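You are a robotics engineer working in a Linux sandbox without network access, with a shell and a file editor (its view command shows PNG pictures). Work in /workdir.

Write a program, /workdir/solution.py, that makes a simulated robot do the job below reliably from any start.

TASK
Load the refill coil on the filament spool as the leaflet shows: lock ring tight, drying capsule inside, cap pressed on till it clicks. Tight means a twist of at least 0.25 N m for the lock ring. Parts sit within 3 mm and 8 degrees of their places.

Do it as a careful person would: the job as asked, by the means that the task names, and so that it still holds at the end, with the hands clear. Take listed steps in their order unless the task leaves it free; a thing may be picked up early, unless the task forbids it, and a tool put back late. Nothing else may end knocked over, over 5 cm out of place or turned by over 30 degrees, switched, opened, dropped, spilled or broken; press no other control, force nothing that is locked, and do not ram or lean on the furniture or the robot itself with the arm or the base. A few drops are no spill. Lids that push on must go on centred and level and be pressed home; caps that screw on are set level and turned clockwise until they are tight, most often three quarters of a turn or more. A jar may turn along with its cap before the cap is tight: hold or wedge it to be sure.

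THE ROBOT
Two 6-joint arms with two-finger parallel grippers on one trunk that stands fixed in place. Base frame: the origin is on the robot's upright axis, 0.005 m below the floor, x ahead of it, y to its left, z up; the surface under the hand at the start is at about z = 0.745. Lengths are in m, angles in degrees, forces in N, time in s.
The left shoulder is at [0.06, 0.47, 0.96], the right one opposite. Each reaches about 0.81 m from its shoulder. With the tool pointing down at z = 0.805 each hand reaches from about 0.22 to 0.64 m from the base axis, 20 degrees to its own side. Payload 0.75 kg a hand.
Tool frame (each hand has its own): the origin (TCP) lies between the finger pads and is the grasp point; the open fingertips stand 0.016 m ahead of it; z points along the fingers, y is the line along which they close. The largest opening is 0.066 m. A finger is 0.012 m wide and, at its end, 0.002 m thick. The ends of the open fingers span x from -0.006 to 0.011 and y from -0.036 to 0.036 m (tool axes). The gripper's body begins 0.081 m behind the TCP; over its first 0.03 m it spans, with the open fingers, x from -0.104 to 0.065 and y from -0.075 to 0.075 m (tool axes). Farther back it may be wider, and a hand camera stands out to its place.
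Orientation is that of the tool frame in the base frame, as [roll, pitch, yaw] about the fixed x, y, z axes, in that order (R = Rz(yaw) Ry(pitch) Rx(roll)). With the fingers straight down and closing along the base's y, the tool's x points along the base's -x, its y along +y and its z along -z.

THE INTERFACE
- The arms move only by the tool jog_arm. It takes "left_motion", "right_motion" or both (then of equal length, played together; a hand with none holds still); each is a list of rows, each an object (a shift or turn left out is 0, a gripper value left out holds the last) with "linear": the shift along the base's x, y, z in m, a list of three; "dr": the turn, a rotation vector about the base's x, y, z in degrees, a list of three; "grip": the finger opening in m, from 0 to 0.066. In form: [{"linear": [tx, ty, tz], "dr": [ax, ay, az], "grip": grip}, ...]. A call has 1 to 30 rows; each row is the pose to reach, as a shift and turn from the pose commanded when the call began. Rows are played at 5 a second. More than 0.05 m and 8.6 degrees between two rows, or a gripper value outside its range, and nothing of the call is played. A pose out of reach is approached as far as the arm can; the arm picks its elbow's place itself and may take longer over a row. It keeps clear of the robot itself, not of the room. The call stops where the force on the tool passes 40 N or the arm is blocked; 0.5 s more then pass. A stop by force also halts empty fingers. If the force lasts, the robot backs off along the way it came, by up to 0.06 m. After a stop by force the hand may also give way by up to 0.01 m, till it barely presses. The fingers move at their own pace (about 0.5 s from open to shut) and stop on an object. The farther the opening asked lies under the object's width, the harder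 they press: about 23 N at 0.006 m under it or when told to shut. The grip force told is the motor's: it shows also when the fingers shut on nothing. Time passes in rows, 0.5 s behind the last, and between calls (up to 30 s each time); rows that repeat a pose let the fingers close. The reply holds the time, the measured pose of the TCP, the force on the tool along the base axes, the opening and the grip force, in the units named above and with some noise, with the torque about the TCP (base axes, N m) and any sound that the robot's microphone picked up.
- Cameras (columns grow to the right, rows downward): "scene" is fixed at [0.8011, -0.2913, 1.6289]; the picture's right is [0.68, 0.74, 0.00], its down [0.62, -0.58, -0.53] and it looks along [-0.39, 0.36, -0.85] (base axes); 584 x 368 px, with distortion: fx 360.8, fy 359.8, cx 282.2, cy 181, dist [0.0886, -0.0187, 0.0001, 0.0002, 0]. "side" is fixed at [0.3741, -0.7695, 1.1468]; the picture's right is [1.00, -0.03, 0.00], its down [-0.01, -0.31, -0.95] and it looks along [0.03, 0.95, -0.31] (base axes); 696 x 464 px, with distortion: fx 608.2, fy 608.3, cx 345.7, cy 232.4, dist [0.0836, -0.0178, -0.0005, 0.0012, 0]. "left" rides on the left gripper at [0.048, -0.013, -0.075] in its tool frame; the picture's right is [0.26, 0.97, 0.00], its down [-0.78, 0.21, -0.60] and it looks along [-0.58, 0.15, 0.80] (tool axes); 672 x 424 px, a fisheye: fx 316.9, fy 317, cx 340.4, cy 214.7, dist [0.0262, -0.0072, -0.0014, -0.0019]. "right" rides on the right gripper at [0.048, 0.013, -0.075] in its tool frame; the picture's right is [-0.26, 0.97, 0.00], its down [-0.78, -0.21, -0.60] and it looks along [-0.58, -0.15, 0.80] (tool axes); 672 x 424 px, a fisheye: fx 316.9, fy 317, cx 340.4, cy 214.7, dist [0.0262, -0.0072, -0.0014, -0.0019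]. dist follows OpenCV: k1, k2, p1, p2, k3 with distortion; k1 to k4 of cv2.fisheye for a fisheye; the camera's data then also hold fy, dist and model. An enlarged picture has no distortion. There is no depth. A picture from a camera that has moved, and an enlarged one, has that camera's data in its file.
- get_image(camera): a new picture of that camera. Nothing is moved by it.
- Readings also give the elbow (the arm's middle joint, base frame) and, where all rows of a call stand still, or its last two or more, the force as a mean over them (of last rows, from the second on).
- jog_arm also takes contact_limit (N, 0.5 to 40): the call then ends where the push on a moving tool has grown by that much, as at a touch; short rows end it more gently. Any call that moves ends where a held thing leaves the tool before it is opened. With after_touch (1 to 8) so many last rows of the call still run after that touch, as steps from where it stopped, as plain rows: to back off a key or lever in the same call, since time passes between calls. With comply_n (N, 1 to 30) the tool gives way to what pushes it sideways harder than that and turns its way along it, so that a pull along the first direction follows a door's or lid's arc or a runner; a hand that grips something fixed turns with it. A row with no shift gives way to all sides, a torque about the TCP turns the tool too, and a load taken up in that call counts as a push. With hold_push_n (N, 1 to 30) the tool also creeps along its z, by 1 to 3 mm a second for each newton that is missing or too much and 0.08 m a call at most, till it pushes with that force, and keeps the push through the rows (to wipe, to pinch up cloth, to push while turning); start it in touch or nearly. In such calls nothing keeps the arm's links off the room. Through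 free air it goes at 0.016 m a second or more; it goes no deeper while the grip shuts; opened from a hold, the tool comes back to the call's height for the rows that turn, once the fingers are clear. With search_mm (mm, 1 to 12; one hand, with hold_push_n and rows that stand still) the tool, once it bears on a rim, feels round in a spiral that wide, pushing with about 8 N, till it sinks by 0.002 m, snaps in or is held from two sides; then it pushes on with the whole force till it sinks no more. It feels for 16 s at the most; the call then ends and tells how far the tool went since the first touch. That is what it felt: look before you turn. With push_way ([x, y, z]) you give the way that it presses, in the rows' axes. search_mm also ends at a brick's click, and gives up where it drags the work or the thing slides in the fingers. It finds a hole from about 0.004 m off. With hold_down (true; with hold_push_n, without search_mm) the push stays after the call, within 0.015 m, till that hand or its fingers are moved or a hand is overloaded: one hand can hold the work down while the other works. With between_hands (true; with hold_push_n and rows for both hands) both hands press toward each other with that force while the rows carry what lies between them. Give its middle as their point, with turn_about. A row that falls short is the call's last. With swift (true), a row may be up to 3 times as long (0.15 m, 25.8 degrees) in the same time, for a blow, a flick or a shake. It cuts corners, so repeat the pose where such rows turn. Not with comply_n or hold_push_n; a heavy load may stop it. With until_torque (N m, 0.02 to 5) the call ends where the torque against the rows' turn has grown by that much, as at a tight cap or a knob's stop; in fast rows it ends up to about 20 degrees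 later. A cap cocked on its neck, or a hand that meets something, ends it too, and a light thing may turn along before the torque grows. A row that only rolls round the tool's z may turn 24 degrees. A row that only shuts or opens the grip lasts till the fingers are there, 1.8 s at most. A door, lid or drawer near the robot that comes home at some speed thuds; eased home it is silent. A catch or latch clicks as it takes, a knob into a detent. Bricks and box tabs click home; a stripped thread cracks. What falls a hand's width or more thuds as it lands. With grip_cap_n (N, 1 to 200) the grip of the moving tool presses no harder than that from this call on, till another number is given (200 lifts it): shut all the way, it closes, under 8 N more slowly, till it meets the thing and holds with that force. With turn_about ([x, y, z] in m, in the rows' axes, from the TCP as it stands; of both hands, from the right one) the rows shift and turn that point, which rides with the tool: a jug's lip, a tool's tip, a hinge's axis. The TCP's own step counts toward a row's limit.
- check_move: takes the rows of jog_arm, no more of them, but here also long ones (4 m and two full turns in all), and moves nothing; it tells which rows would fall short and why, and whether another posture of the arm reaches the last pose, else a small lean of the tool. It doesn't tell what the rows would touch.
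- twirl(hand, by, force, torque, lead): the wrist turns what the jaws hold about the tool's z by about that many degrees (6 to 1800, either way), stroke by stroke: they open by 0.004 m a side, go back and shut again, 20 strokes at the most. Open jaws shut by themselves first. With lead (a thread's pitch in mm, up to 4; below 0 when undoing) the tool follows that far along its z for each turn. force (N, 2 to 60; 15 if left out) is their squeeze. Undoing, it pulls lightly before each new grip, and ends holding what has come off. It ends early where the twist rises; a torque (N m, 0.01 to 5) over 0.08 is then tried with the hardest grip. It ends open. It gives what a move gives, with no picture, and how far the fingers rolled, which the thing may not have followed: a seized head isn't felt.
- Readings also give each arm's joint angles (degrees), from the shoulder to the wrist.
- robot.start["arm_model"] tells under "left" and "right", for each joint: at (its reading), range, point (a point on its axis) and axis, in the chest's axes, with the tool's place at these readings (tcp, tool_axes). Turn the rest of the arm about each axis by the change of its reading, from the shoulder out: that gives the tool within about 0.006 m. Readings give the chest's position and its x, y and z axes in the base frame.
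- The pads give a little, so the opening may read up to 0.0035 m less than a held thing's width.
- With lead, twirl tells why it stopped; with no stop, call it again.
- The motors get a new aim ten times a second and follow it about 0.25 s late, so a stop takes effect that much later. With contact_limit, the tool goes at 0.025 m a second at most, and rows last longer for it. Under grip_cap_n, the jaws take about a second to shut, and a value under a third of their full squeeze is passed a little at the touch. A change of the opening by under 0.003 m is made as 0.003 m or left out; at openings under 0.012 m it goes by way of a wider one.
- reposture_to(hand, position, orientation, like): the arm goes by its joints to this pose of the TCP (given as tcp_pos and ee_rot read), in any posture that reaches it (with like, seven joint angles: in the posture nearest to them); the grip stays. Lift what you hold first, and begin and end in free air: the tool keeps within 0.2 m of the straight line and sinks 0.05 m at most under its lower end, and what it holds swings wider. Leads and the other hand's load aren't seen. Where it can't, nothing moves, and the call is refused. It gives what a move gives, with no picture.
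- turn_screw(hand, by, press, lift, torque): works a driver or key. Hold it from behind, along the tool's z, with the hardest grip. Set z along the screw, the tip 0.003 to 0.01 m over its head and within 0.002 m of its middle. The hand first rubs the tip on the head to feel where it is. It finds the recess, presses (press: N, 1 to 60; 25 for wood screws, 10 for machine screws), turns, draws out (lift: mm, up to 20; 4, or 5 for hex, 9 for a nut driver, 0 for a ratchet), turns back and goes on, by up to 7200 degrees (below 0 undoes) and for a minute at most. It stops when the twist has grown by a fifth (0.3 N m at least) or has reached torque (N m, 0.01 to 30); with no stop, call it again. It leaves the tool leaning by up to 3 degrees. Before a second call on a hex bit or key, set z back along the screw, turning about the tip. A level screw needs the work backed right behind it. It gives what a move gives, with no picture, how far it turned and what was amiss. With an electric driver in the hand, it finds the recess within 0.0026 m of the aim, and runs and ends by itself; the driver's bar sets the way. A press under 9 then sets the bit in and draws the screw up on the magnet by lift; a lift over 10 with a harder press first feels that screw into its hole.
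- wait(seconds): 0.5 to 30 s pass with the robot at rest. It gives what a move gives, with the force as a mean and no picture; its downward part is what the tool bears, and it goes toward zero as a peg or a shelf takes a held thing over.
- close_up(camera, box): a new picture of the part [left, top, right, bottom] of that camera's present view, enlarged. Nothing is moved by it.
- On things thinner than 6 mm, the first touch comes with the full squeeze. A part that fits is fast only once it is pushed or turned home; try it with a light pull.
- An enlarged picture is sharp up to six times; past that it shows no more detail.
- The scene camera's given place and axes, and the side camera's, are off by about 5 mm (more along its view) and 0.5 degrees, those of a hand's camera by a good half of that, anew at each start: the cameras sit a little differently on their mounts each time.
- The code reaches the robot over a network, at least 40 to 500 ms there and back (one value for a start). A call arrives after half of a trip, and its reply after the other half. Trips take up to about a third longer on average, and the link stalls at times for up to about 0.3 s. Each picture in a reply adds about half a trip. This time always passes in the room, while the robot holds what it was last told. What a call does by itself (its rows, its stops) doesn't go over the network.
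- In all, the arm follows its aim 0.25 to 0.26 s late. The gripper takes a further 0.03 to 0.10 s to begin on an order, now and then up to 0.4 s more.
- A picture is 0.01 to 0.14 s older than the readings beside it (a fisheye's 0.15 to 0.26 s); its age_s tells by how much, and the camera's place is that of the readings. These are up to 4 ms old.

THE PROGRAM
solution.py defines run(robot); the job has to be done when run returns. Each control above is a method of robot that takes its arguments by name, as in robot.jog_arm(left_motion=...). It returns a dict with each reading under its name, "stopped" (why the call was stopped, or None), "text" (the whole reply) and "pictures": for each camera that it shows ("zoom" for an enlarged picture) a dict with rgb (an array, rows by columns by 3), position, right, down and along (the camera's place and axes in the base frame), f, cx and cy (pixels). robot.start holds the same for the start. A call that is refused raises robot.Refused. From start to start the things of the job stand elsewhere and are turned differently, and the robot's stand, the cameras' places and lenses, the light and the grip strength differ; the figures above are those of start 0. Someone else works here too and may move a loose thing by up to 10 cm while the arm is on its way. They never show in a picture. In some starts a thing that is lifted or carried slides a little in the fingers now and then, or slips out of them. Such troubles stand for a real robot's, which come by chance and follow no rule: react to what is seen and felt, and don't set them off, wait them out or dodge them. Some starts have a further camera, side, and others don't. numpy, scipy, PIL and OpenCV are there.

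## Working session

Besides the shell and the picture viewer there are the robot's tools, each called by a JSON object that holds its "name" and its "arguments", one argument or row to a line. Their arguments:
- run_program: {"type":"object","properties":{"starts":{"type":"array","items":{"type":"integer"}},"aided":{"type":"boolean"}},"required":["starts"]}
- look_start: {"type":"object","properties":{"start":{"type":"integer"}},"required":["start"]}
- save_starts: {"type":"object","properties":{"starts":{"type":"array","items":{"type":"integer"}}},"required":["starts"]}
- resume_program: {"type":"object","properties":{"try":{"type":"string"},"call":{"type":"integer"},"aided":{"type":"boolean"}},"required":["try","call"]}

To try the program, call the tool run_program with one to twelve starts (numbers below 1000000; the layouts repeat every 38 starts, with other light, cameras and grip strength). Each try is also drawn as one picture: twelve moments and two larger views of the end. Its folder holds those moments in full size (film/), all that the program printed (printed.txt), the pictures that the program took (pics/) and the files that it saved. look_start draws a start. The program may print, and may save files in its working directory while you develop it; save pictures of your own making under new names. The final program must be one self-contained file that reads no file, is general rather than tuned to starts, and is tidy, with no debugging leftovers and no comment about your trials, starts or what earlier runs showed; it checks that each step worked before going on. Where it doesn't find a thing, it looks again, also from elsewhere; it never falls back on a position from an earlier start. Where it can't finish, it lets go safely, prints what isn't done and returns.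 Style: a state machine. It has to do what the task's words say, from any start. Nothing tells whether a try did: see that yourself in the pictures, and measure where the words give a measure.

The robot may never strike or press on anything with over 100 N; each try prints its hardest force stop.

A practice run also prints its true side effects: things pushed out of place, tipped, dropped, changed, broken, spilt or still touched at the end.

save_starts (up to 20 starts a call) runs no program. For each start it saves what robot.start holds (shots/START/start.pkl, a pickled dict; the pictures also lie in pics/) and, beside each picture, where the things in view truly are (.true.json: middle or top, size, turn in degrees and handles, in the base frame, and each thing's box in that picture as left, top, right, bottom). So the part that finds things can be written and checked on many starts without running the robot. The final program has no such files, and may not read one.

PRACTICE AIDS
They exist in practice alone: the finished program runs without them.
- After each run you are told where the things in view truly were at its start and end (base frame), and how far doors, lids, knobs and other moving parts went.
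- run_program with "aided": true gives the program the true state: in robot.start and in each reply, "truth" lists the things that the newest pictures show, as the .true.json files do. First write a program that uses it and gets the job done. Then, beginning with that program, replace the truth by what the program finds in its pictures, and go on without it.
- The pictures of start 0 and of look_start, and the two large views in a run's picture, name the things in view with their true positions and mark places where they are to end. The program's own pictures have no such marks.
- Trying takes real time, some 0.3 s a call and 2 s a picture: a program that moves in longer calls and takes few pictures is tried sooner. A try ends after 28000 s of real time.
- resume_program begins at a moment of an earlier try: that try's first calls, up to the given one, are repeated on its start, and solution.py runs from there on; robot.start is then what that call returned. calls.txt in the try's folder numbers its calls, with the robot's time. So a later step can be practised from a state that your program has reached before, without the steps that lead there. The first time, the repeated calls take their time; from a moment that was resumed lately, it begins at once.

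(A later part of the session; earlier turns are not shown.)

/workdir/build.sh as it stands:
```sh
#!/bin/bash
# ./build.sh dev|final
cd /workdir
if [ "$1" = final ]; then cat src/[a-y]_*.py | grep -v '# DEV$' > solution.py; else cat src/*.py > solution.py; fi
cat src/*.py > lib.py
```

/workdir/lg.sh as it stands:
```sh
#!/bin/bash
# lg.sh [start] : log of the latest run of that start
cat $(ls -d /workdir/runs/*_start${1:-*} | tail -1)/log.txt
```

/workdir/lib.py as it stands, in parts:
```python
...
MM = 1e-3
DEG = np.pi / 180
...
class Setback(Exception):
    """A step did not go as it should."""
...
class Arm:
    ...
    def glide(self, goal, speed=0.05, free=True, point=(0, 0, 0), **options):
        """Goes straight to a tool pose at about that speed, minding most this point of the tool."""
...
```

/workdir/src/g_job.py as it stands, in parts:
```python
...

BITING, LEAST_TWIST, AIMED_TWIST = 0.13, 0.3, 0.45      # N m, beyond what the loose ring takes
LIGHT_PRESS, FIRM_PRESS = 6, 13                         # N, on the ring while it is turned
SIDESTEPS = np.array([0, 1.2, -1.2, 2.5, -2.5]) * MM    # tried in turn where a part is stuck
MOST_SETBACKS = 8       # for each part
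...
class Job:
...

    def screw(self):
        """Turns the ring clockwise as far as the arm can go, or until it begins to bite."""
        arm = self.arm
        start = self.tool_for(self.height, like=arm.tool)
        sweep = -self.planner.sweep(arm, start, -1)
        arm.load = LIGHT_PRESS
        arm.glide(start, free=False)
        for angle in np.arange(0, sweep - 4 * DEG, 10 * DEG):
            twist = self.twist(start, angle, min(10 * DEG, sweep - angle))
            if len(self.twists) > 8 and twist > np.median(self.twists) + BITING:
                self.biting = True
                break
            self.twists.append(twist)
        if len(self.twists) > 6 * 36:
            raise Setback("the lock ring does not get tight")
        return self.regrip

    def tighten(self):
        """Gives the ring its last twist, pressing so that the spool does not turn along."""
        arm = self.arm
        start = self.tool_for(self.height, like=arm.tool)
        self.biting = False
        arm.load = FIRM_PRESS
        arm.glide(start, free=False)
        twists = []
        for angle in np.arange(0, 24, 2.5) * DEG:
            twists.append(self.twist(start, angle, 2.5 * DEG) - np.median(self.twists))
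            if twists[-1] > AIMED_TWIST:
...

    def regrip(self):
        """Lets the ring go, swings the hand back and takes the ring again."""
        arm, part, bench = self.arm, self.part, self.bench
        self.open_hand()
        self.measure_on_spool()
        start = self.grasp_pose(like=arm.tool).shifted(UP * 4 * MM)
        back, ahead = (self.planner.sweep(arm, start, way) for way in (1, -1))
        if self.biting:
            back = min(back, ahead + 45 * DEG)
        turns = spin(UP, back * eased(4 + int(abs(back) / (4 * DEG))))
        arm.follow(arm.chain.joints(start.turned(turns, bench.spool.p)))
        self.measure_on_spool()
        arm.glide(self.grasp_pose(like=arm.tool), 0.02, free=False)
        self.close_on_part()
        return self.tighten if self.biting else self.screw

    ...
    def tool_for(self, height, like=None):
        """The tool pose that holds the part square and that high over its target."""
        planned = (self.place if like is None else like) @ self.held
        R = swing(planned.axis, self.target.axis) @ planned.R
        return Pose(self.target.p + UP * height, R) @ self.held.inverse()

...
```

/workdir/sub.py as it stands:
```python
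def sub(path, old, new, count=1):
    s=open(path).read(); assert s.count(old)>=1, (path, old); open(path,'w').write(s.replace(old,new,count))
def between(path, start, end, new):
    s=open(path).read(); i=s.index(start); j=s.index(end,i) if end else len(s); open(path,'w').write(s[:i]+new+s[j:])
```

```bash
cd /workdir && python3 - <<'EOF'
from sub import *
between('src/g_job.py','    def screw(self):','    def regrip(','''    def screw(self):
        """Turns the ring clockwise as far as the arm can go, or until it is tight.

        The harder the ring turns, the harder the hand presses the spool to the board with it.
        """
        arm = self.arm
        start = self.tool_for(self.height, like=arm.tool)
        sweep = -self.planner.sweep(arm, start, -1)
        arm.load = LIGHT_PRESS
        arm.glide(start, free=False)
        angle, firm_steps = 0, 0
        while angle < sweep - DEG:
            step = min(sweep - angle, (2.5 if self.biting else 8) * DEG)
            self.twists.append(self.twist(start, angle, step))
            angle += step
            twist = self.twists[-1] - np.median(self.twists)
            firm_steps = firm_steps + 1 if twist > LEAST_TWIST else 0
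            if twist > AIMED_TWIST or firm_steps > 4:
                print(f"The lock ring took a twist of {twist:.2f} N m.")
                return self.release
            self.biting |= twist > BITING_TWIST
            arm.load = LIGHT_PRESS + PRESS_PER_TWIST * max(twist, 0) * self.biting
        if len(self.twists) > 400:
            raise Setback("the lock ring does not get tight")
        return self.regrip

''')
between('src/g_job.py','        back, ahead = (self','        turns = spin','''        back = self.planner.sweep(arm, start, 1)
''')
sub('src/g_job.py','''        return self.tighten if self.biting else self.screw''','''        self.biting &= self.height < 2.5 * MM
        return self.screw''')
between('src/g_job.py','BITING, LEAST','SIDESTEPS','''BITING_TWIST, LEAST_TWIST, AIMED_TWIST = 0.12, 0.3, 0.45    # N m more than the loose ring takes
LIGHT_PRESS, PRESS_PER_TWIST = 7, 22                    # N on the ring, and more for each N m
''')
EOF
./build.sh dev; ./lg.sh 1 | sed -n '/== spool flange/,/== lock/p' | cut -c1-130
```

```text
107 == spool flange right cost 2.118 tilt 30.0 [30.97 56.8  56.89 -3.8  36.42  7.24] from [ 629.62 -137.37  747.75] [ 0. -0.  1.] 
108 ## approach
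110   f056 spool flange sup 0.72 n 539 err 0.15/0.11 p [-1.35 -1.94  1.02] lean [0.19 0.26] T [0.634, -0.141, 0.76] 0 116.0
110 ## grip
112   f057 spool flange sup 0.72 n 428 err 0.14/0.12 p [ 0.87  0.33 -0.51] lean [0.06 0.13] T [0.634, -0.141, 0.76] 0 116.0
114   f058 spool flange sup 0.65 n 400 err 0.09/0.10 p [ 0.08 -0.05 -0.17] lean [ 0.21 -0.12] T [0.634, -0.141, 0.76] 0 116.0
116    width 49.0 off [0.34 0.64 1.29]
116 ## lift
118   f059 spool flange sup 0.66 n 354 err 0.08/0.10 p [-0.11  0.4   0.37] lean [0.72 0.59] T [0.633, -0.143, 0.859] 1 116.0
118 ## carry
120   f060 spool flange sup 0.71 n 380 err 0.08/0.09 p [ 0.03 -0.04 -0.38] lean [0.29 0.21] T [0.487, -0.056, 0.862] 0 137.0
120 ## set_down
121    h 20 miss [0.08 0.68 0.7 ] F [0.3  0.4  0.59] w 49.0
122    h 16 miss [-1.35 -0.48 -0.79] F [-2.25 -1.85  0.53] w 49.0
123    h 12 miss [-1.58 -0.57 -1.2 ] F [-2.24 -1.89  0.28] w 49.0
124    h 8 miss [-0.97 -0.2  -0.1 ] F [-1.45 -1.24  0.54] w 49.0
125    h 3 miss [-1.24 -0.24 -0.11] F [-1.98 -1.51  0.27] w 49.0
126    h -2 miss [-1.3  -0.3  -1.31] F [-1.96 -1.71  0.69] w 49.0
127    h -7 miss [-1.41  0.16  0.79] F [-1.77 -1.31  0.35] w 49.0
128    h -12 miss [-0.04  1.01  5.47] F [-4.27 -4.46  6.74] w 49.0
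131 ## locate
134   f061 stack sup 0.86 n 865 err 0.10/0.05 p [ 0.49  0.67 -0.01] lean [ 0.13 -0.1 ] T [0.59, 0.081, 0.79] 0 -87.0
140   f062 search spool flange sup 0.70 n 466 err 1.62/0.15 p [485.19 -55.63 752.24] lean [0.16 0.22] T [0.488, -0.055, 0.76] 0 14
140   f063 search spool flange sup 0.64 n 400 err 0.87/0.10 p [482.09 -51.96 750.67] lean [0.05 0.15] T [0.488, -0.055, 0.76] 0 14
140   f064 search spool flange sup 0.66 n 524 err 0.55/0.08 p [483.76 -52.4  748.33] lean [ 0.07 -0.14] T [0.488, -0.055, 0.76] 0 
140 ## plan
140 == spool flange left cost 0.366 tilt 35.0 [-50.67  57.18  57.92  -1.88  30.08   3.03] from [483.76 -52.4  748.33] [ 0. -0.  1.
140 ## approach
143   f065 spool flange sup 0.70 n 526 err 0.15/0.10 p [-1.8  -0.4   0.54] lean [0.02 0.02] T [0.488, -0.055, 0.76] 0 141.0
143 ## grip
145   f066 spool flange sup 0.70 n 400 err 0.15/0.12 p [ 0.3  -0.55 -0.58] lean [ 0.09 -0.03] T [0.488, -0.055, 0.76] 0 141.0
147   f067 spool flange sup 0.73 n 444 err 0.09/0.08 p [ 0.28 -0.39 -0.25] lean [ 0.18 -0.2 ] T [0.488, -0.055, 0.76] 0 141.0
149    width 47.8 off [-0.69 -0.04  0.15]
149 ## lift
151   f068 spool flange sup 0.78 n 418 err 0.08/0.08 p [-0.63 -0.19 -2.44] lean [ 0.63 -0.05] T [0.486, -0.055, 0.856] 1 141.0
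151 ## carry
153   f069 spool flange sup 0.75 n 425 err 0.08/0.10 p [-0.02 -0.27 -5.97] lean [-0.32  0.08] T [0.59, 0.081, 0.856] 1 161.0
154   f070 stack sup 0.80 n 703 err 0.10/0.05 p [ 0.23  0.67 -0.  ] lean [-0.04 -0.13] T [0.59, 0.081, 0.79] 0 -87.0
154 ## insert
155    h 62 miss [-0.61  1.58 -3.82] F [ 0.94 -0.48 -3.55] w 47.3
156    h 58 miss [-1.06  2.07 -3.09] F [-5.33  4.09 -0.89] w 47.3
157    h 54 miss [-0.24  1.58 -0.81] F [-1.95  1.77  0.03] w 47.3
158    h 45 miss [-0.32  1.16 -0.91] F [-1.66  1.25  0.13] w 47.3
159    h 39 miss [-0.24  0.84 -1.29] F [-2.59  1.94  1.08] w 47.3
160    h 34 miss [-0.35  0.18 -0.94] F [ 6.27 -4.98 -2.32] w 47.3
161    h 29 miss [-0.45  0.26  0.17] F [-0.52  0.92  0.42] w 47.3
162    h 24 miss [0.16 0.14 0.67] F [0.1  0.27 0.56] w 47.3
163    h 19 miss [0.33 0.1  0.16] F [-0.28  0.93  0.87] w 47.3
164    h 14 miss [ 0.06 -0.29 -0.09] F [ 0.4  -0.09  0.72] w 47.3
165    h 9 miss [-0.1   0.22  0.02] F [-1.03  0.63  0.42] w 47.3
166    h 4 miss [ 0.19  0.74 -0.09] F [-0.58  0.17  0.87] w 47.3
167    h -1 miss [-0.25  1.29  0.93] F [-0.61  0.87  0.93] w 47.3
168    h -6 miss [0.79 0.39 4.8 ] F [-3.64  3.1   5.22] w 47.3
169   f071 spool flange sup 0.78 n 270 err 0.10/0.14 p [-0.43  0.06  0.2 ] lean [0.   0.03] T [0.59, 0.081, 0.797] 0 161.0
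169 ## release
172 ## inspect
173   f072 spool flange sup 0.74 n 451 err 0.08/0.09 p [ 0.01 -0.19  0.66] lean [-0.09  0.12] T [0.59, 0.081, 0.797] 0 161.0
174   f073 stem sup 0.75 n 367 err 0.13/0.09 p [-0.04  0.52 -0.52] lean [-0.12  0.03] T [0.59, 0.081, 0.79] 0 -87.0
174    OFF spool flange [ 0.59 -0.3  -0.02] 0.153
174 ## next_part
174 ## plan
174 == lock ring left cost 0.723 tilt 30.0 [-56.57  50.78  71.25  35.96  55.36 -95.01] from [445.06  64.6  750.22] [ 0. -0.  1.]
```

{"name": "run_program", "arguments": {
  "starts": [7,8,9,10,11,12,13,14,15,16],
  "aided": true
}}

```text
start 7: the program ran to its end; ended at 834 s after 510 calls; force stops 0; side effects: none; picture: runs/018_start7/film.png
truly, at the start (base frame, m): refill coil middle [0.434, 0.28, 0.763], turned 45.0 degrees; spool flange middle [0.463, -0.166, 0.755], turned -93.0 degrees; drying capsule middle [0.358, 0.044, 0.777], turned 153.0 degrees; lock ring middle [0.327, -0.017, 0.75], turned -75.0 degrees; stem cap middle [0.332, -0.147, 0.756], turned 101.0 degrees; work board middle [0.429, 0.031, 0.746], turned -93.0 degrees; spool half middle [0.474, 0.029, 0.785], turned -93.0 degrees
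truly, at the end (base frame, m): refill coil middle [0.47, 0.03, 0.767], turned 25.0 degrees; spool flange middle [0.471, 0.03, 0.792], turned -108.0 degrees; drying capsule middle [0.471, 0.03, 0.807], turned 163.0 degrees; lock ring middle [0.47, 0.03, 0.811], turned -71.0 degrees; stem cap middle [0.47, 0.03, 0.833], turned 118.0 degrees
The lock ring took a twist of 0.56 N m.
The spool is loaded.

start 8: the program ran to its end; ended at 884 s after 570 calls; force stops 0; side effects: none; picture: runs/018_start8/film.png
truly, at the start (base frame, m): refill coil middle [0.629, 0.2, 0.764], turned 179.0 degrees; spool flange middle [0.587, -0.239, 0.756], turned -119.0 degrees; drying capsule middle [0.476, 0.114, 0.778], turned -96.0 degrees; lock ring middle [0.475, 0.042, 0.751], turned 66.0 degrees; stem cap middle [0.452, 0.177, 0.757], turned 115.0 degrees; work board middle [0.554, -0.004, 0.747], turned -96.0 degrees; spool half middle [0.599, -0.009, 0.786], turned -96.0 degrees
truly, at the end (base frame, m): refill coil middle [0.593, -0.024, 0.768], turned 177.0 degrees; spool flange middle [0.593, -0.024, 0.793], turned -161.0 degrees; drying capsule middle [0.593, -0.025, 0.808], turned -106.0 degrees; lock ring middle [0.593, -0.024, 0.812], turned 61.0 degrees; stem cap middle [0.593, -0.024, 0.835], turned 35.0 degrees
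The lock ring took a twist of 0.48 N m.
The spool is loaded.

start 9: the program ran to its end; ended at 944 s after 534 calls; force stops 0; side effects: none; picture: runs/018_start9/film.png
truly, at the start (base frame, m): refill coil middle [0.524, 0.28, 0.773], turned 25.0 degrees; spool flange middle [0.621, -0.201, 0.765], turned 156.0 degrees; drying capsule middle [0.446, 0.131, 0.787], turned -88.0 degrees; lock ring middle [0.457, 0.04, 0.76], turned -28.0 degrees; stem cap middle [0.459, -0.183, 0.766], turned -56.0 degrees; work board middle [0.539, 0.024, 0.756], turned -88.0 degrees; spool half middle [0.584, 0.026, 0.795], turned -88.0 degrees
truly, at the end (base frame, m): refill coil middle [0.576, 0.031, 0.777], turned 37.0 degrees; spool flange middle [0.576, 0.031, 0.802], turned -160.0 degrees; drying capsule middle [0.577, 0.03, 0.817], turned -67.0 degrees; lock ring middle [0.576, 0.03, 0.821], turned -91.0 degrees; stem cap middle [0.576, 0.03, 0.844], turned 8.0 degrees
The lock ring took a twist of 0.54 N m.
grip: the drying capsule is not where it was
The spool is loaded.

start 10: the program ran to its end; ended at 931 s after 522 calls; force stops 0; side effects: none; picture: runs/018_start10/film.png
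truly, at the start (base frame, m): refill coil middle [0.47, 0.3, 0.764], turned -32.0 degrees; spool flange middle [0.514, -0.137, 0.756], turned -87.0 degrees; drying capsule middle [0.362, 0.159, 0.778], turned -87.0 degrees; lock ring middle [0.372, -0.006, 0.751], turned 35.0 degrees; stem cap middle [0.333, -0.085, 0.757], turned -31.0 degrees; spool half middle [0.503, 0.057, 0.786], turned -87.0 degrees; work board middle [0.458, 0.055, 0.747], turned -87.0 degrees; spool leaflet middle [0.771, 0.092, 0.868], turned -93.0 degrees
truly, at the end (base frame, m): refill coil middle [0.499, 0.058, 0.768], turned -44.0 degrees; spool flange middle [0.499, 0.058, 0.793], turned -50.0 degrees; drying capsule middle [0.5, 0.057, 0.808], turned -86.0 degrees; lock ring middle [0.499, 0.058, 0.812], turned 27.0 degrees; stem cap middle [0.499, 0.058, 0.834], turned -1.0 degrees
grip: the refill coil is not where it was
The lock ring took a twist of 0.55 N m.
The spool is loaded.

start 11: the program ran to its end; ended at 182 s after 105 calls; force stops 0; side effects: none; picture: runs/018_start11/film.png
truly, at the start (base frame, m): refill coil middle [0.591, 0.153, 0.77], turned 43.0 degrees; spool flange middle [0.607, -0.262, 0.761], turned 80.0 degrees; drying capsule middle [0.439, 0.051, 0.783], turned -85.0 degrees; lock ring middle [0.444, -0.069, 0.756], turned -85.0 degrees; stem cap middle [0.372, -0.236, 0.76], turned -103.0 degrees; work board middle [0.538, -0.051, 0.752], turned -85.0 degrees; spool half middle [0.582, -0.048, 0.791], turned -85.0 degrees
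truly, at the end (base frame, m): refill coil middle [0.572, 0.164, 0.77], turned 37.0 degrees; spool flange middle [0.607, -0.262, 0.761], turned 80.0 degrees; drying capsule middle [0.439, 0.051, 0.783], turned -85.0 degrees; lock ring middle [0.444, -0.069, 0.756], turned -85.0 degrees; stem cap middle [0.372, -0.236, 0.76], turned -103.0 degrees
carry: the refill coil cannot be set down as it is held
carry: the refill coil cannot be set down as it is held
carry: the refill coil cannot be set down as it is held
carry: the refill coil cannot be set down as it is held
carry: the refill coil cannot be set down as it is held
carry: the refill coil cannot be set down as it is held
carry: the refill coil cannot be set down as it is held
carry: the refill coil cannot be set down as it is held
carry: the refill coil cannot be set down as it is held
Not done: refill coil, spool flange, lock ring, drying capsule, stem cap

start 12: the program ran to its end; ended at 1047 s after 647 calls; force stops 0; side effects: none; picture: runs/018_start12/film.png
truly, at the start (base frame, m): refill coil middle [0.429, 0.374, 0.763], turned 42.0 degrees; spool flange middle [0.473, -0.114, 0.754], turned -138.0 degrees; drying capsule middle [0.397, 0.214, 0.776], turned 128.0 degrees; lock ring middle [0.357, 0.094, 0.749], turned -88.0 degrees; stem cap middle [0.333, 0.152, 0.756], turned -176.0 degrees; work board middle [0.451, 0.107, 0.745], turned -88.0 degrees; spool half middle [0.496, 0.108, 0.785], turned -88.0 degrees
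truly, at the end (base frame, m): refill coil middle [0.492, 0.109, 0.767], turned 17.0 degrees; spool flange middle [0.492, 0.109, 0.791], turned 164.0 degrees; drying capsule middle [0.492, 0.108, 0.806], turned 127.0 degrees; lock ring middle [0.492, 0.108, 0.81], turned -97.0 degrees; stem cap middle [0.334, 0.151, 0.756], turned -177.0 degrees; spool half middle [0.492, 0.108, 0.785], turned -91.0 degrees; work board middle [0.452, 0.106, 0.745], turned -89.0 degrees
The lock ring took a twist of 0.47 N m.
insert: the drying capsule is not where it was
insert: the drying capsule is not where it was
insert: the drying capsule is not where it was
insert: the drying capsule is not where it was
insert: the drying capsule is not where it was
insert: the drying capsule is not where it was
insert: the drying capsule is not where it was
insert: the drying capsule is not where it was
insert: the drying capsule is not where it was
Not done: drying capsule, stem cap

start 13: the program ran to its end; ended at 904 s after 531 calls; force stops 0; side effects: none; picture: runs/018_start13/film.png
truly, at the start (base frame, m): refill coil middle [0.561, 0.261, 0.775], turned -125.0 degrees; spool flange middle [0.521, -0.19, 0.767], turned -96.0 degrees; drying capsule middle [0.458, 0.131, 0.789], turned -159.0 degrees; lock ring middle [0.399, -0.028, 0.762], turned -102.0 degrees; stem cap middle [0.357, -0.13, 0.768], turned -167.0 degrees; work board middle [0.495, 0.008, 0.758], turned -96.0 degrees; spool half middle [0.54, 0.004, 0.797], turned -96.0 degrees
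truly, at the end (base frame, m): refill coil middle [0.531, 0.016, 0.779], turned -166.0 degrees; spool flange middle [0.531, 0.016, 0.804], turned -69.0 degrees; drying capsule middle [0.53, 0.015, 0.819], turned -179.0 degrees; lock ring middle [0.53, 0.015, 0.823], turned -135.0 degrees; stem cap middle [0.53, 0.015, 0.845], turned -149.0 degrees
grip: the spool flange is not where it was
The lock ring took a twist of 0.57 N m.
The spool is loaded.

start 14: the program ran to its end; ended at 988 s after 516 calls; force stops 0; side effects: none; picture: runs/018_start14/film.png
truly, at the start (base frame, m): refill coil middle [0.555, 0.247, 0.762], turned 103.0 degrees; spool flange middle [0.436, -0.271, 0.754], turned 104.0 degrees; drying capsule middle [0.423, 0.044, 0.776], turned -80.0 degrees; lock ring middle [0.406, -0.09, 0.749], turned -165.0 degrees; stem cap middle [0.344, 0.058, 0.755], turned 179.0 degrees; work board middle [0.499, -0.032, 0.745], turned -85.0 degrees; spool half middle [0.544, -0.028, 0.784], turned -85.0 degrees
truly, at the end (base frame, m): refill coil middle [0.538, -0.032, 0.766], turned 111.0 degrees; spool flange middle [0.538, -0.032, 0.791], turned 151.0 degrees; drying capsule middle [0.538, -0.032, 0.806], turned -99.0 degrees; lock ring middle [0.538, -0.032, 0.81], turned -154.0 degrees; stem cap middle [0.538, -0.032, 0.833], turned 161.0 degrees
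The lock ring took a twist of 0.39 N m.
The spool is loaded.

start 15: the program ran to its end; ended at 861 s after 507 calls; force stops 0; side effects: none; picture: runs/018_start15/film.png
truly, at the start (base frame, m): refill coil middle [0.502, 0.277, 0.762], turned -10.0 degrees; spool flange middle [0.422, -0.146, 0.753], turned 90.0 degrees; drying capsule middle [0.346, 0.149, 0.775], turned 89.0 degrees; lock ring middle [0.35, 0.091, 0.748], turned -100.0 degrees; stem cap middle [0.269, 0.134, 0.755], turned 149.0 degrees; work board middle [0.432, 0.084, 0.744], turned -89.0 degrees; spool half middle [0.477, 0.085, 0.784], turned -89.0 degrees; spool leaflet middle [0.734, -0.024, 0.866], turned -94.0 degrees
truly, at the end (base frame, m): refill coil middle [0.469, 0.087, 0.766], turned -36.0 degrees; spool flange middle [0.469, 0.087, 0.79], turned 156.0 degrees; drying capsule middle [0.47, 0.086, 0.805], turned 98.0 degrees; lock ring middle [0.469, 0.087, 0.809], turned 174.0 degrees; stem cap middle [0.469, 0.087, 0.832], turned -162.0 degrees; spool half middle [0.469, 0.087, 0.784], turned -94.0 degrees
The lock ring took a twist of 0.30 N m.
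The spool is loaded.

start 16: the program ran to its end; ended at 145 s after 105 calls; force stops 0; side effects: none; picture: runs/018_start16/film.png
truly, at the start (base frame, m): refill coil middle [0.527, 0.152, 0.778], turned 165.0 degrees; spool flange middle [0.514, -0.308, 0.77], turned -169.0 degrees; drying capsule middle [0.426, -0.086, 0.792], turned -68.0 degrees; lock ring middle [0.404, -0.142, 0.765], turned 6.0 degrees; stem cap middle [0.305, -0.217, 0.768], turned 11.0 degrees; work board middle [0.491, -0.1, 0.761], turned -92.0 degrees; spool half middle [0.536, -0.102, 0.8], turned -92.0 degrees
truly, at the end (base frame, m): refill coil middle [0.515, 0.165, 0.778], turned 163.0 degrees; spool flange middle [0.514, -0.308, 0.77], turned -169.0 degrees; drying capsule middle [0.426, -0.086, 0.792], turned -68.0 degrees; lock ring middle [0.404, -0.142, 0.765], turned 6.0 degrees; stem cap middle [0.305, -0.217, 0.768], turned 11.0 degrees; work board middle [0.491, -0.1, 0.761], turned -92.0 degrees; spool half middle [0.536, -0.102, 0.8], turned -92.0 degrees
carry: the refill coil cannot be set down as it is held
carry: the refill coil cannot be set down as it is held
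carry: the refill coil cannot be set down as it is held
carry: the refill coil cannot be set down as it is held
carry: the refill coil cannot be set down as it is held
carry: the refill coil cannot be set down as it is held
carry: the refill coil cannot be set down as it is held
carry: the refill coil cannot be set down as it is held
carry: the refill coil cannot be set down as it is held
Not done: refill coil, spool flange, lock ring, drying capsule, stem cap
```

```bash
cd /workdir && for s in 9 10 13 11 16; do echo START $s; ./lg.sh $s | grep -B9 -A7 -m1 SETBACK | grep -v "##  *[a-z]\|stem support" | cut -c1-160; done; echo 12; ./lg.sh 12 | grep -B5 -m2 SETBACK | cut -c1-160; for s in 14 15 8; do echo START $s;./lg.sh $s | grep twist | tail -12| cut -c1-140; done
```

```text
START 9
435   f120 stem sup 0.67 n 318 err 0.14/0.09 p [ 0.57 -0.32  0.6 ] lean [-0.02  0.06] T [0.575, 0.031, 0.795] 0 -95.0
435    OFF lock ring [-0.44  1.23  1.11] 1.29
435 == drying capsule left cost 0.347 tilt 30.0 [-36.13  26.31 105.09 -39.71  23.12  59.42] from [443.88 123.69 764.88] [-0.02  0.06  1.  ]
437   f121 drying capsule sup 0.47 n 125 err 0.74/0.29 p [-1.06  7.44  3.86] lean [-1.67  2.41] T [0.447, 0.131, 0.787] 0 -88.0
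439   f122 drying capsule sup 0.38 n 149 err 0.26/0.15 p [-0.2   0.17 -0.75] lean [-1.07  1.39] T [0.447, 0.131, 0.787] 0 -88.0
439 #### SETBACK the drying capsule is not where it was
444   f123 stack sup 0.77 n 966 err 0.10/0.05 p [-0.05  0.76 -0.02] lean [-0.17 -0.21] T [0.575, 0.031, 0.795] 0 -95.0
449   f124 search drying capsule sup 0.17 n 23 err 6.81/4.62 p [443.37 110.21 755.48] lean [15.93 -4.59] T [0.447, 0.131, 0.787] 0 -88.0
449   f125 search drying capsule sup 0.79 n 165 err 1.70/0.35 p [446.35 118.24 754.59] lean [-4.32 14.26] T [0.447, 0.131, 0.787] 0 -88.0
449 == drying capsule left cost 0.69 tilt 30.0 [ -48.61   27.5   107.28   53.62   23.4  -105.55] from [446.35 118.24 754.59] [-0.08  0.25  0.97]
START 10
 78   f044 search stem cap sup 0.98 n 147 err 2.99/0.45 p [326.68 -83.68 738.81] lean [ 0.03 -0.19] T [0.333, -0.085, 0.757] 0 -31.0
 78   f045 search stem cap sup 0.95 n 162 err 1.26/0.27 p [331.47 -89.02 742.06] lean [-0.05  0.09] T [0.333, -0.085, 0.757] 0 -31.0
 78   f046 search stem cap sup 0.90 n 137 err 1.09/0.36 p [331.25 -79.62 740.68] lean [ 0.01 -0.46] T [0.333, -0.085, 0.757] 0 -31.0
 78 == refill coil left cost 0.148 tilt 23.27 [-36.91  25.56 117.    38.79  24.69 -23.95] from [467.94 297.56 742.86] [ 0. -0.  1.]
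 80   f047 refill coil sup 0.90 n 529 err 0.13/0.10 p [-1.08  2.64  1.61] lean [ 0.1  -0.06] T [0.47, 0.3, 0.764] 0 -32.0
 82   f048 refill coil sup 0.10 n 60 err 0.70/0.64 p [-3.4   4.07 -5.51] lean [4.24 0.81] T [0.417, 0.243, 0.764] 0 -32.0
 82 #### SETBACK the refill coil is not where it was
 87   f049 stack sup 0.83 n 875 err 0.08/0.05 p [0.04 0.33 0.01] lean [ 0.05 -0.38] T [0.503, 0.057, 0.786] 0 -87.0
 92   f050 search refill coil sup 0.80 n 382 err 0.90/0.19 p [410.27 248.81 744.47] lean [ 0.26 -0.38] T [0.417, 0.243, 0.764] 0 -32.0
 92   f051 search refill coil sup 0.86 n 488 err 0.24/0.09 p [414.91 240.24 743.28] lean [ 0.07 -0.02] T [0.417, 0.243, 0.764] 0 -32.0
START 13
103   f052 stem sup 0.74 n 340 err 0.16/0.08 p [0.56 0.25 0.59] lean [-0.05  0.11] T [0.54, 0.004, 0.797] 0 -96.0
103    OFF refill coil [ 1.08 -0.43 -0.27] 0.062
103 == spool flange right cost 0.523 tilt 35.0 [ 38.65  37.24  96.93 -51.96  25.18  79.15] from [ 524.02 -186.69  757.16] [-0.  0.  1.]
108   f053 spool flange sup 0.74 n 552 err 0.15/0.10 p [-1.1  -0.65 -0.95] lean [0.   0.31] T [0.521, -0.19, 0.767] 0 -96.0
110   f054 spool flange sup 0.15 n 81 err 0.39/0.34 p [-7.14 -4.47 -2.78] lean [2.67 0.67] T [0.447, -0.186, 0.767] 0 -96.0
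110 #### SETBACK the spool flange is not where it was
116   f055 stack sup 0.86 n 851 err 0.09/0.05 p [-0.57  0.42  0.  ] lean [-0.29  0.19] T [0.54, 0.004, 0.797] 0 -96.0
121   f056 search spool flange sup 0.80 n 504 err 1.14/0.28 p [ 449.78 -181.15  757.62] lean [0.3  0.59] T [0.447, -0.186, 0.767] 0 -96.0
121   f057 search spool flange sup 0.75 n 567 err 0.38/0.08 p [ 450.91 -182.31  757.13] lean [-0.07  0.25] T [0.447, -0.186, 0.767] 0 -96.0
121 == spool flange right cost 0.7 tilt 35.0 [ 45.21  30.33 111.29 -66.2   23.54  97.91] from [ 450.91 -182.31  757.13] [-0.  0.  1.]
START 11
 77   f044 refill coil sup 0.86 n 463 err 0.16/0.08 p [-2.01  2.67  0.89] lean [0.12 0.02] T [0.591, 0.153, 0.77] 0 43.0
 79   f045 refill coil sup 0.87 n 483 err 0.08/0.06 p [ 0.26 -0.26  0.13] lean [0.12 0.08] T [0.591, 0.153, 0.77] 0 43.0
 81   f046 refill coil sup 0.94 n 383 err 0.13/0.09 p [ 0.23 -0.18 -0.05] lean [0.13 0.07] T [0.591, 0.153, 0.77] 0 43.0
 83    width 40.9 off [-0.32  0.29 -0.33]
 85   f047 refill coil sup 0.92 n 305 err 0.13/0.10 p [-2.76 -3.05  3.36] lean [2.53 5.02] T [0.587, 0.153, 0.869] 5 40.0
 85 #### SETBACK the refill coil cannot be set down as it is held
 87   f048 refill coil sup 0.91 n 307 err 0.13/0.10 p [0.31 0.36 0.3 ] lean [2.65 4.46] T [0.586, 0.154, 0.869] 5 40.0
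 87 #### SETBACK the refill coil cannot be set down as it is held
START 16
 77   f044 refill coil sup 0.86 n 479 err 0.14/0.08 p [1.06 2.66 4.21] lean [0.2 0.1] T [0.527, 0.152, 0.778] 0 165.0
 79   f045 refill coil sup 0.87 n 493 err 0.08/0.06 p [ 0.22 -0.13 -0.42] lean [0.17 0.15] T [0.527, 0.152, 0.778] 0 165.0
 81   f046 refill coil sup 0.94 n 371 err 0.13/0.10 p [ 0.12 -0.23 -0.18] lean [0.28 0.18] T [0.527, 0.152, 0.778] 0 165.0
 83    width 39.4 off [-1.17  0.05 -0.15]
 85   f047 refill coil sup 0.85 n 264 err 0.12/0.14 p [-5.7  -4.29  7.21] lean [8.83 7.24] T [0.522, 0.154, 0.878] 11 164.0
 85 #### SETBACK the refill coil cannot be set down as it is held
 87   f048 refill coil sup 0.83 n 256 err 0.12/0.14 p [0.09 0.32 0.24] lean [9.05 7.03] T [0.522, 0.155, 0.879] 11 164.0
 87 #### SETBACK the refill coil cannot be set down as it is held
12
456    h 8 miss [0.08 0.81 1.7 ] F [-0.28  0.47  1.43] w 16.3
457    h 3 miss [0.13 0.65 1.33] F [-0.45  0.32  0.99] w 16.2
458    h -2 miss [0.3  0.42 2.43] F [0.15 0.17 2.05] w 16.2
459    h -7 miss [0.63 0.24 6.36] F [-5.07  4.43  8.24] w 16.2
460   f123 drying capsule sup 0.36 n 29 err 1.34/1.28 p [-0.24 -3.37 -0.2 ] lean [0.51 2.07] T [0.492, 0.108, 0.807] 0 128.0
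460 #### SETBACK the drying capsule is not where it was
--
479    h 9 miss [-0.42  0.73  1.51] F [ 0.82 -0.96  1.57] w 16.2
480    h 4 miss [-0.36  0.62  0.84] F [-0.96  0.47  1.27] w 16.2
481    h -1 miss [-0.25  0.76  0.64] F [-1.04  1.05  1.17] w 16.2
482    h -6 miss [ 1.03 -0.04  4.74] F [-2.87  2.38 13.76] w 16.2
483   f127 drying capsule sup 0.32 n 23 err 1.94/1.20 p [-0.36 -0.47  0.71] lean [-0.69  0.83] T [0.492, 0.108, 0.807] 1 128.0
483 #### SETBACK the drying capsule is not where it was
START 14
410    twist 96 0.104 F [-3.81 -4.76  6.66] miss [-0.48  2.49 -0.56] 52.9 [-97.0, -88.0, 151.0]
421    twist 8 0.107 F [6.   3.66 4.53] miss [-0.37 -0.66 -0.11] 52.2 [-106.0, -88.0, 151.0]
422    twist 16 0.123 F [6.08 4.3  3.77] miss [-1.07 -0.54 -0.27] 52.2 [-114.0, -88.0, 151.0]
423    twist 24 0.059 F [5.21 3.79 4.18] miss [-1.04 -0.41 -0.3 ] 52.2 [-122.0, -88.0, 151.0]
424    twist 32 0.037 F [5.9  4.73 3.75] miss [-1.18 -0.21 -0.32] 52.2 [-130.0, -88.0, 151.0]
425    twist 40 0.021 F [5.28 4.47 3.55] miss [-1.38  0.21 -0.42] 52.2 [-138.0, -88.0, 151.0]
426    twist 48 0.059 F [3.33 2.71 4.77] miss [-1.28  0.5  -0.44] 52.2 [-146.0, -88.0, 151.0]
427    twist 56 0.386 F [-6.4  -6.54  9.04] miss [-0.68  0.58 -0.87] 52.2 [-152.0, -88.0, 151.0]
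428    twist 58 0.495 F [-4.98 -5.18 15.71] miss [-0.33  0.67 -1.21] 52.4 [-153.0, -88.0, 151.0]
429    twist 61 0.475 F [-3.76 -3.76 16.84] miss [-0.19  0.91 -2.35] 52.7 [-154.0, -89.0, 151.0]
430    twist 63 0.42 F [ 1.37  0.51 16.2 ] miss [-0.08  0.95 -3.69] 52.9 [-154.0, -89.0, 150.0]
431    twist 66 0.465 F [-1.07 -2.17 12.83] miss [-0.99  0.65 -4.07] 52.9 [-154.0, -89.0, 150.0]
START 15
413    twist 16 0.077 F [ 6.04 -6.78  2.5 ] miss [-0.61  0.19 -0.1 ] 52.6 [-136.0, -93.0, 157.0]
414    twist 24 0.047 F [ 6.22 -7.3   2.15] miss [-1.03  0.66 -0.54] 52.4 [-144.0, -93.0, 157.0]
415    twist 32 0.087 F [ 4.92 -5.28  3.01] miss [-1.09  0.88 -0.64] 52.4 [-151.0, -93.0, 157.0]
416    twist 40 0.037 F [ 2.4  -2.5   4.64] miss [-0.59  1.05 -0.39] 52.4 [-159.0, -93.0, 157.0]
417    twist 48 0.035 F [ 4.72 -4.39  2.79] miss [-0.69  1.27 -0.48] 52.4 [-168.0, -93.0, 157.0]
418    twist 56 0.029 F [-6.73  6.14 12.06] miss [-0.36  1.46 -0.77] 52.4 [-176.0, -93.0, 157.0]
419    twist 64 0.187 F [-4.9   4.58 10.19] miss [-0.28  1.47 -0.84] 52.4 [177.0, -93.0, 157.0]
420    twist 66 0.367 F [-5.66  4.8  13.67] miss [-0.39  1.25 -1.13] 52.6 [176.0, -93.0, 157.0]
421    twist 69 0.407 F [-4.78  4.45 16.07] miss [ 0.17  0.83 -2.4 ] 52.6 [175.0, -93.0, 157.0]
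422    twist 71 0.383 F [-3.61  2.46 15.61] miss [ 0.3   0.66 -3.93] 52.9 [175.0, -93.0, 157.0]
423    twist 74 0.389 F [ 0.25 -1.14 11.96] miss [-0.3   1.32 -4.41] 52.9 [174.0, -94.0, 156.0]
424    twist 76 0.364 F [-2.68  1.84 13.13] miss [-0.    1.5  -5.29] 52.9 [174.0, -94.0, 156.0]
START 8
474    twist 16 0.029 F [7.75 6.05 2.15] miss [-0.64 -0.89  0.02] 52.8 [86.0, -105.0, -160.0]
475    twist 24 0.062 F [6.13 4.2  3.38] miss [-0.49 -0.78 -0.22] 52.8 [78.0, -105.0, -160.0]
476    twist 32 0.04 F [5.16 4.81 2.97] miss [-0.52 -0.86 -0.4 ] 52.8 [70.0, -105.0, -160.0]
477    twist 40 0.381 F [-7.5  -8.21 10.89] miss [ 0.05 -0.68 -0.99] 53.0 [64.0, -105.0, -160.0]
478    twist 42 0.358 F [-8.6  -8.38 17.51] miss [ 0.76 -0.45 -1.54] 53.2 [63.0, -105.0, -160.0]
479    twist 45 0.458 F [-4.58 -5.1  15.99] miss [ 1.08 -0.3  -1.47] 53.2 [62.0, -105.0, -160.0]
480    twist 47 0.236 F [-3.33 -3.7  16.56] miss [ 1.18 -0.27 -2.36] 53.0 [62.0, -105.0, -160.0]
481    twist 50 0.282 F [-3.52 -4.74 11.71] miss [ 0.76 -0.44 -2.74] 52.8 [62.0, -105.0, -160.0]
482    twist 52 0.202 F [-2.73 -3.63 11.85] miss [-0.16 -0.76 -3.87] 52.2 [62.0, -105.0, -160.0]
483    twist 55 0.359 F [-0.7  -1.96  8.51] miss [-0.68 -1.07 -4.02] 52.0 [61.0, -105.0, -160.0]
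484    twist 57 0.357 F [-3.61 -4.47 13.69] miss [-0.45 -1.03 -4.62] 51.6 [61.0, -105.0, -160.0]
485    twist 60 0.571 F [-2.93 -4.66 12.63] miss [-0.77 -1.45 -5.01] 51.6 [61.0, -106.0, -161.0]
```

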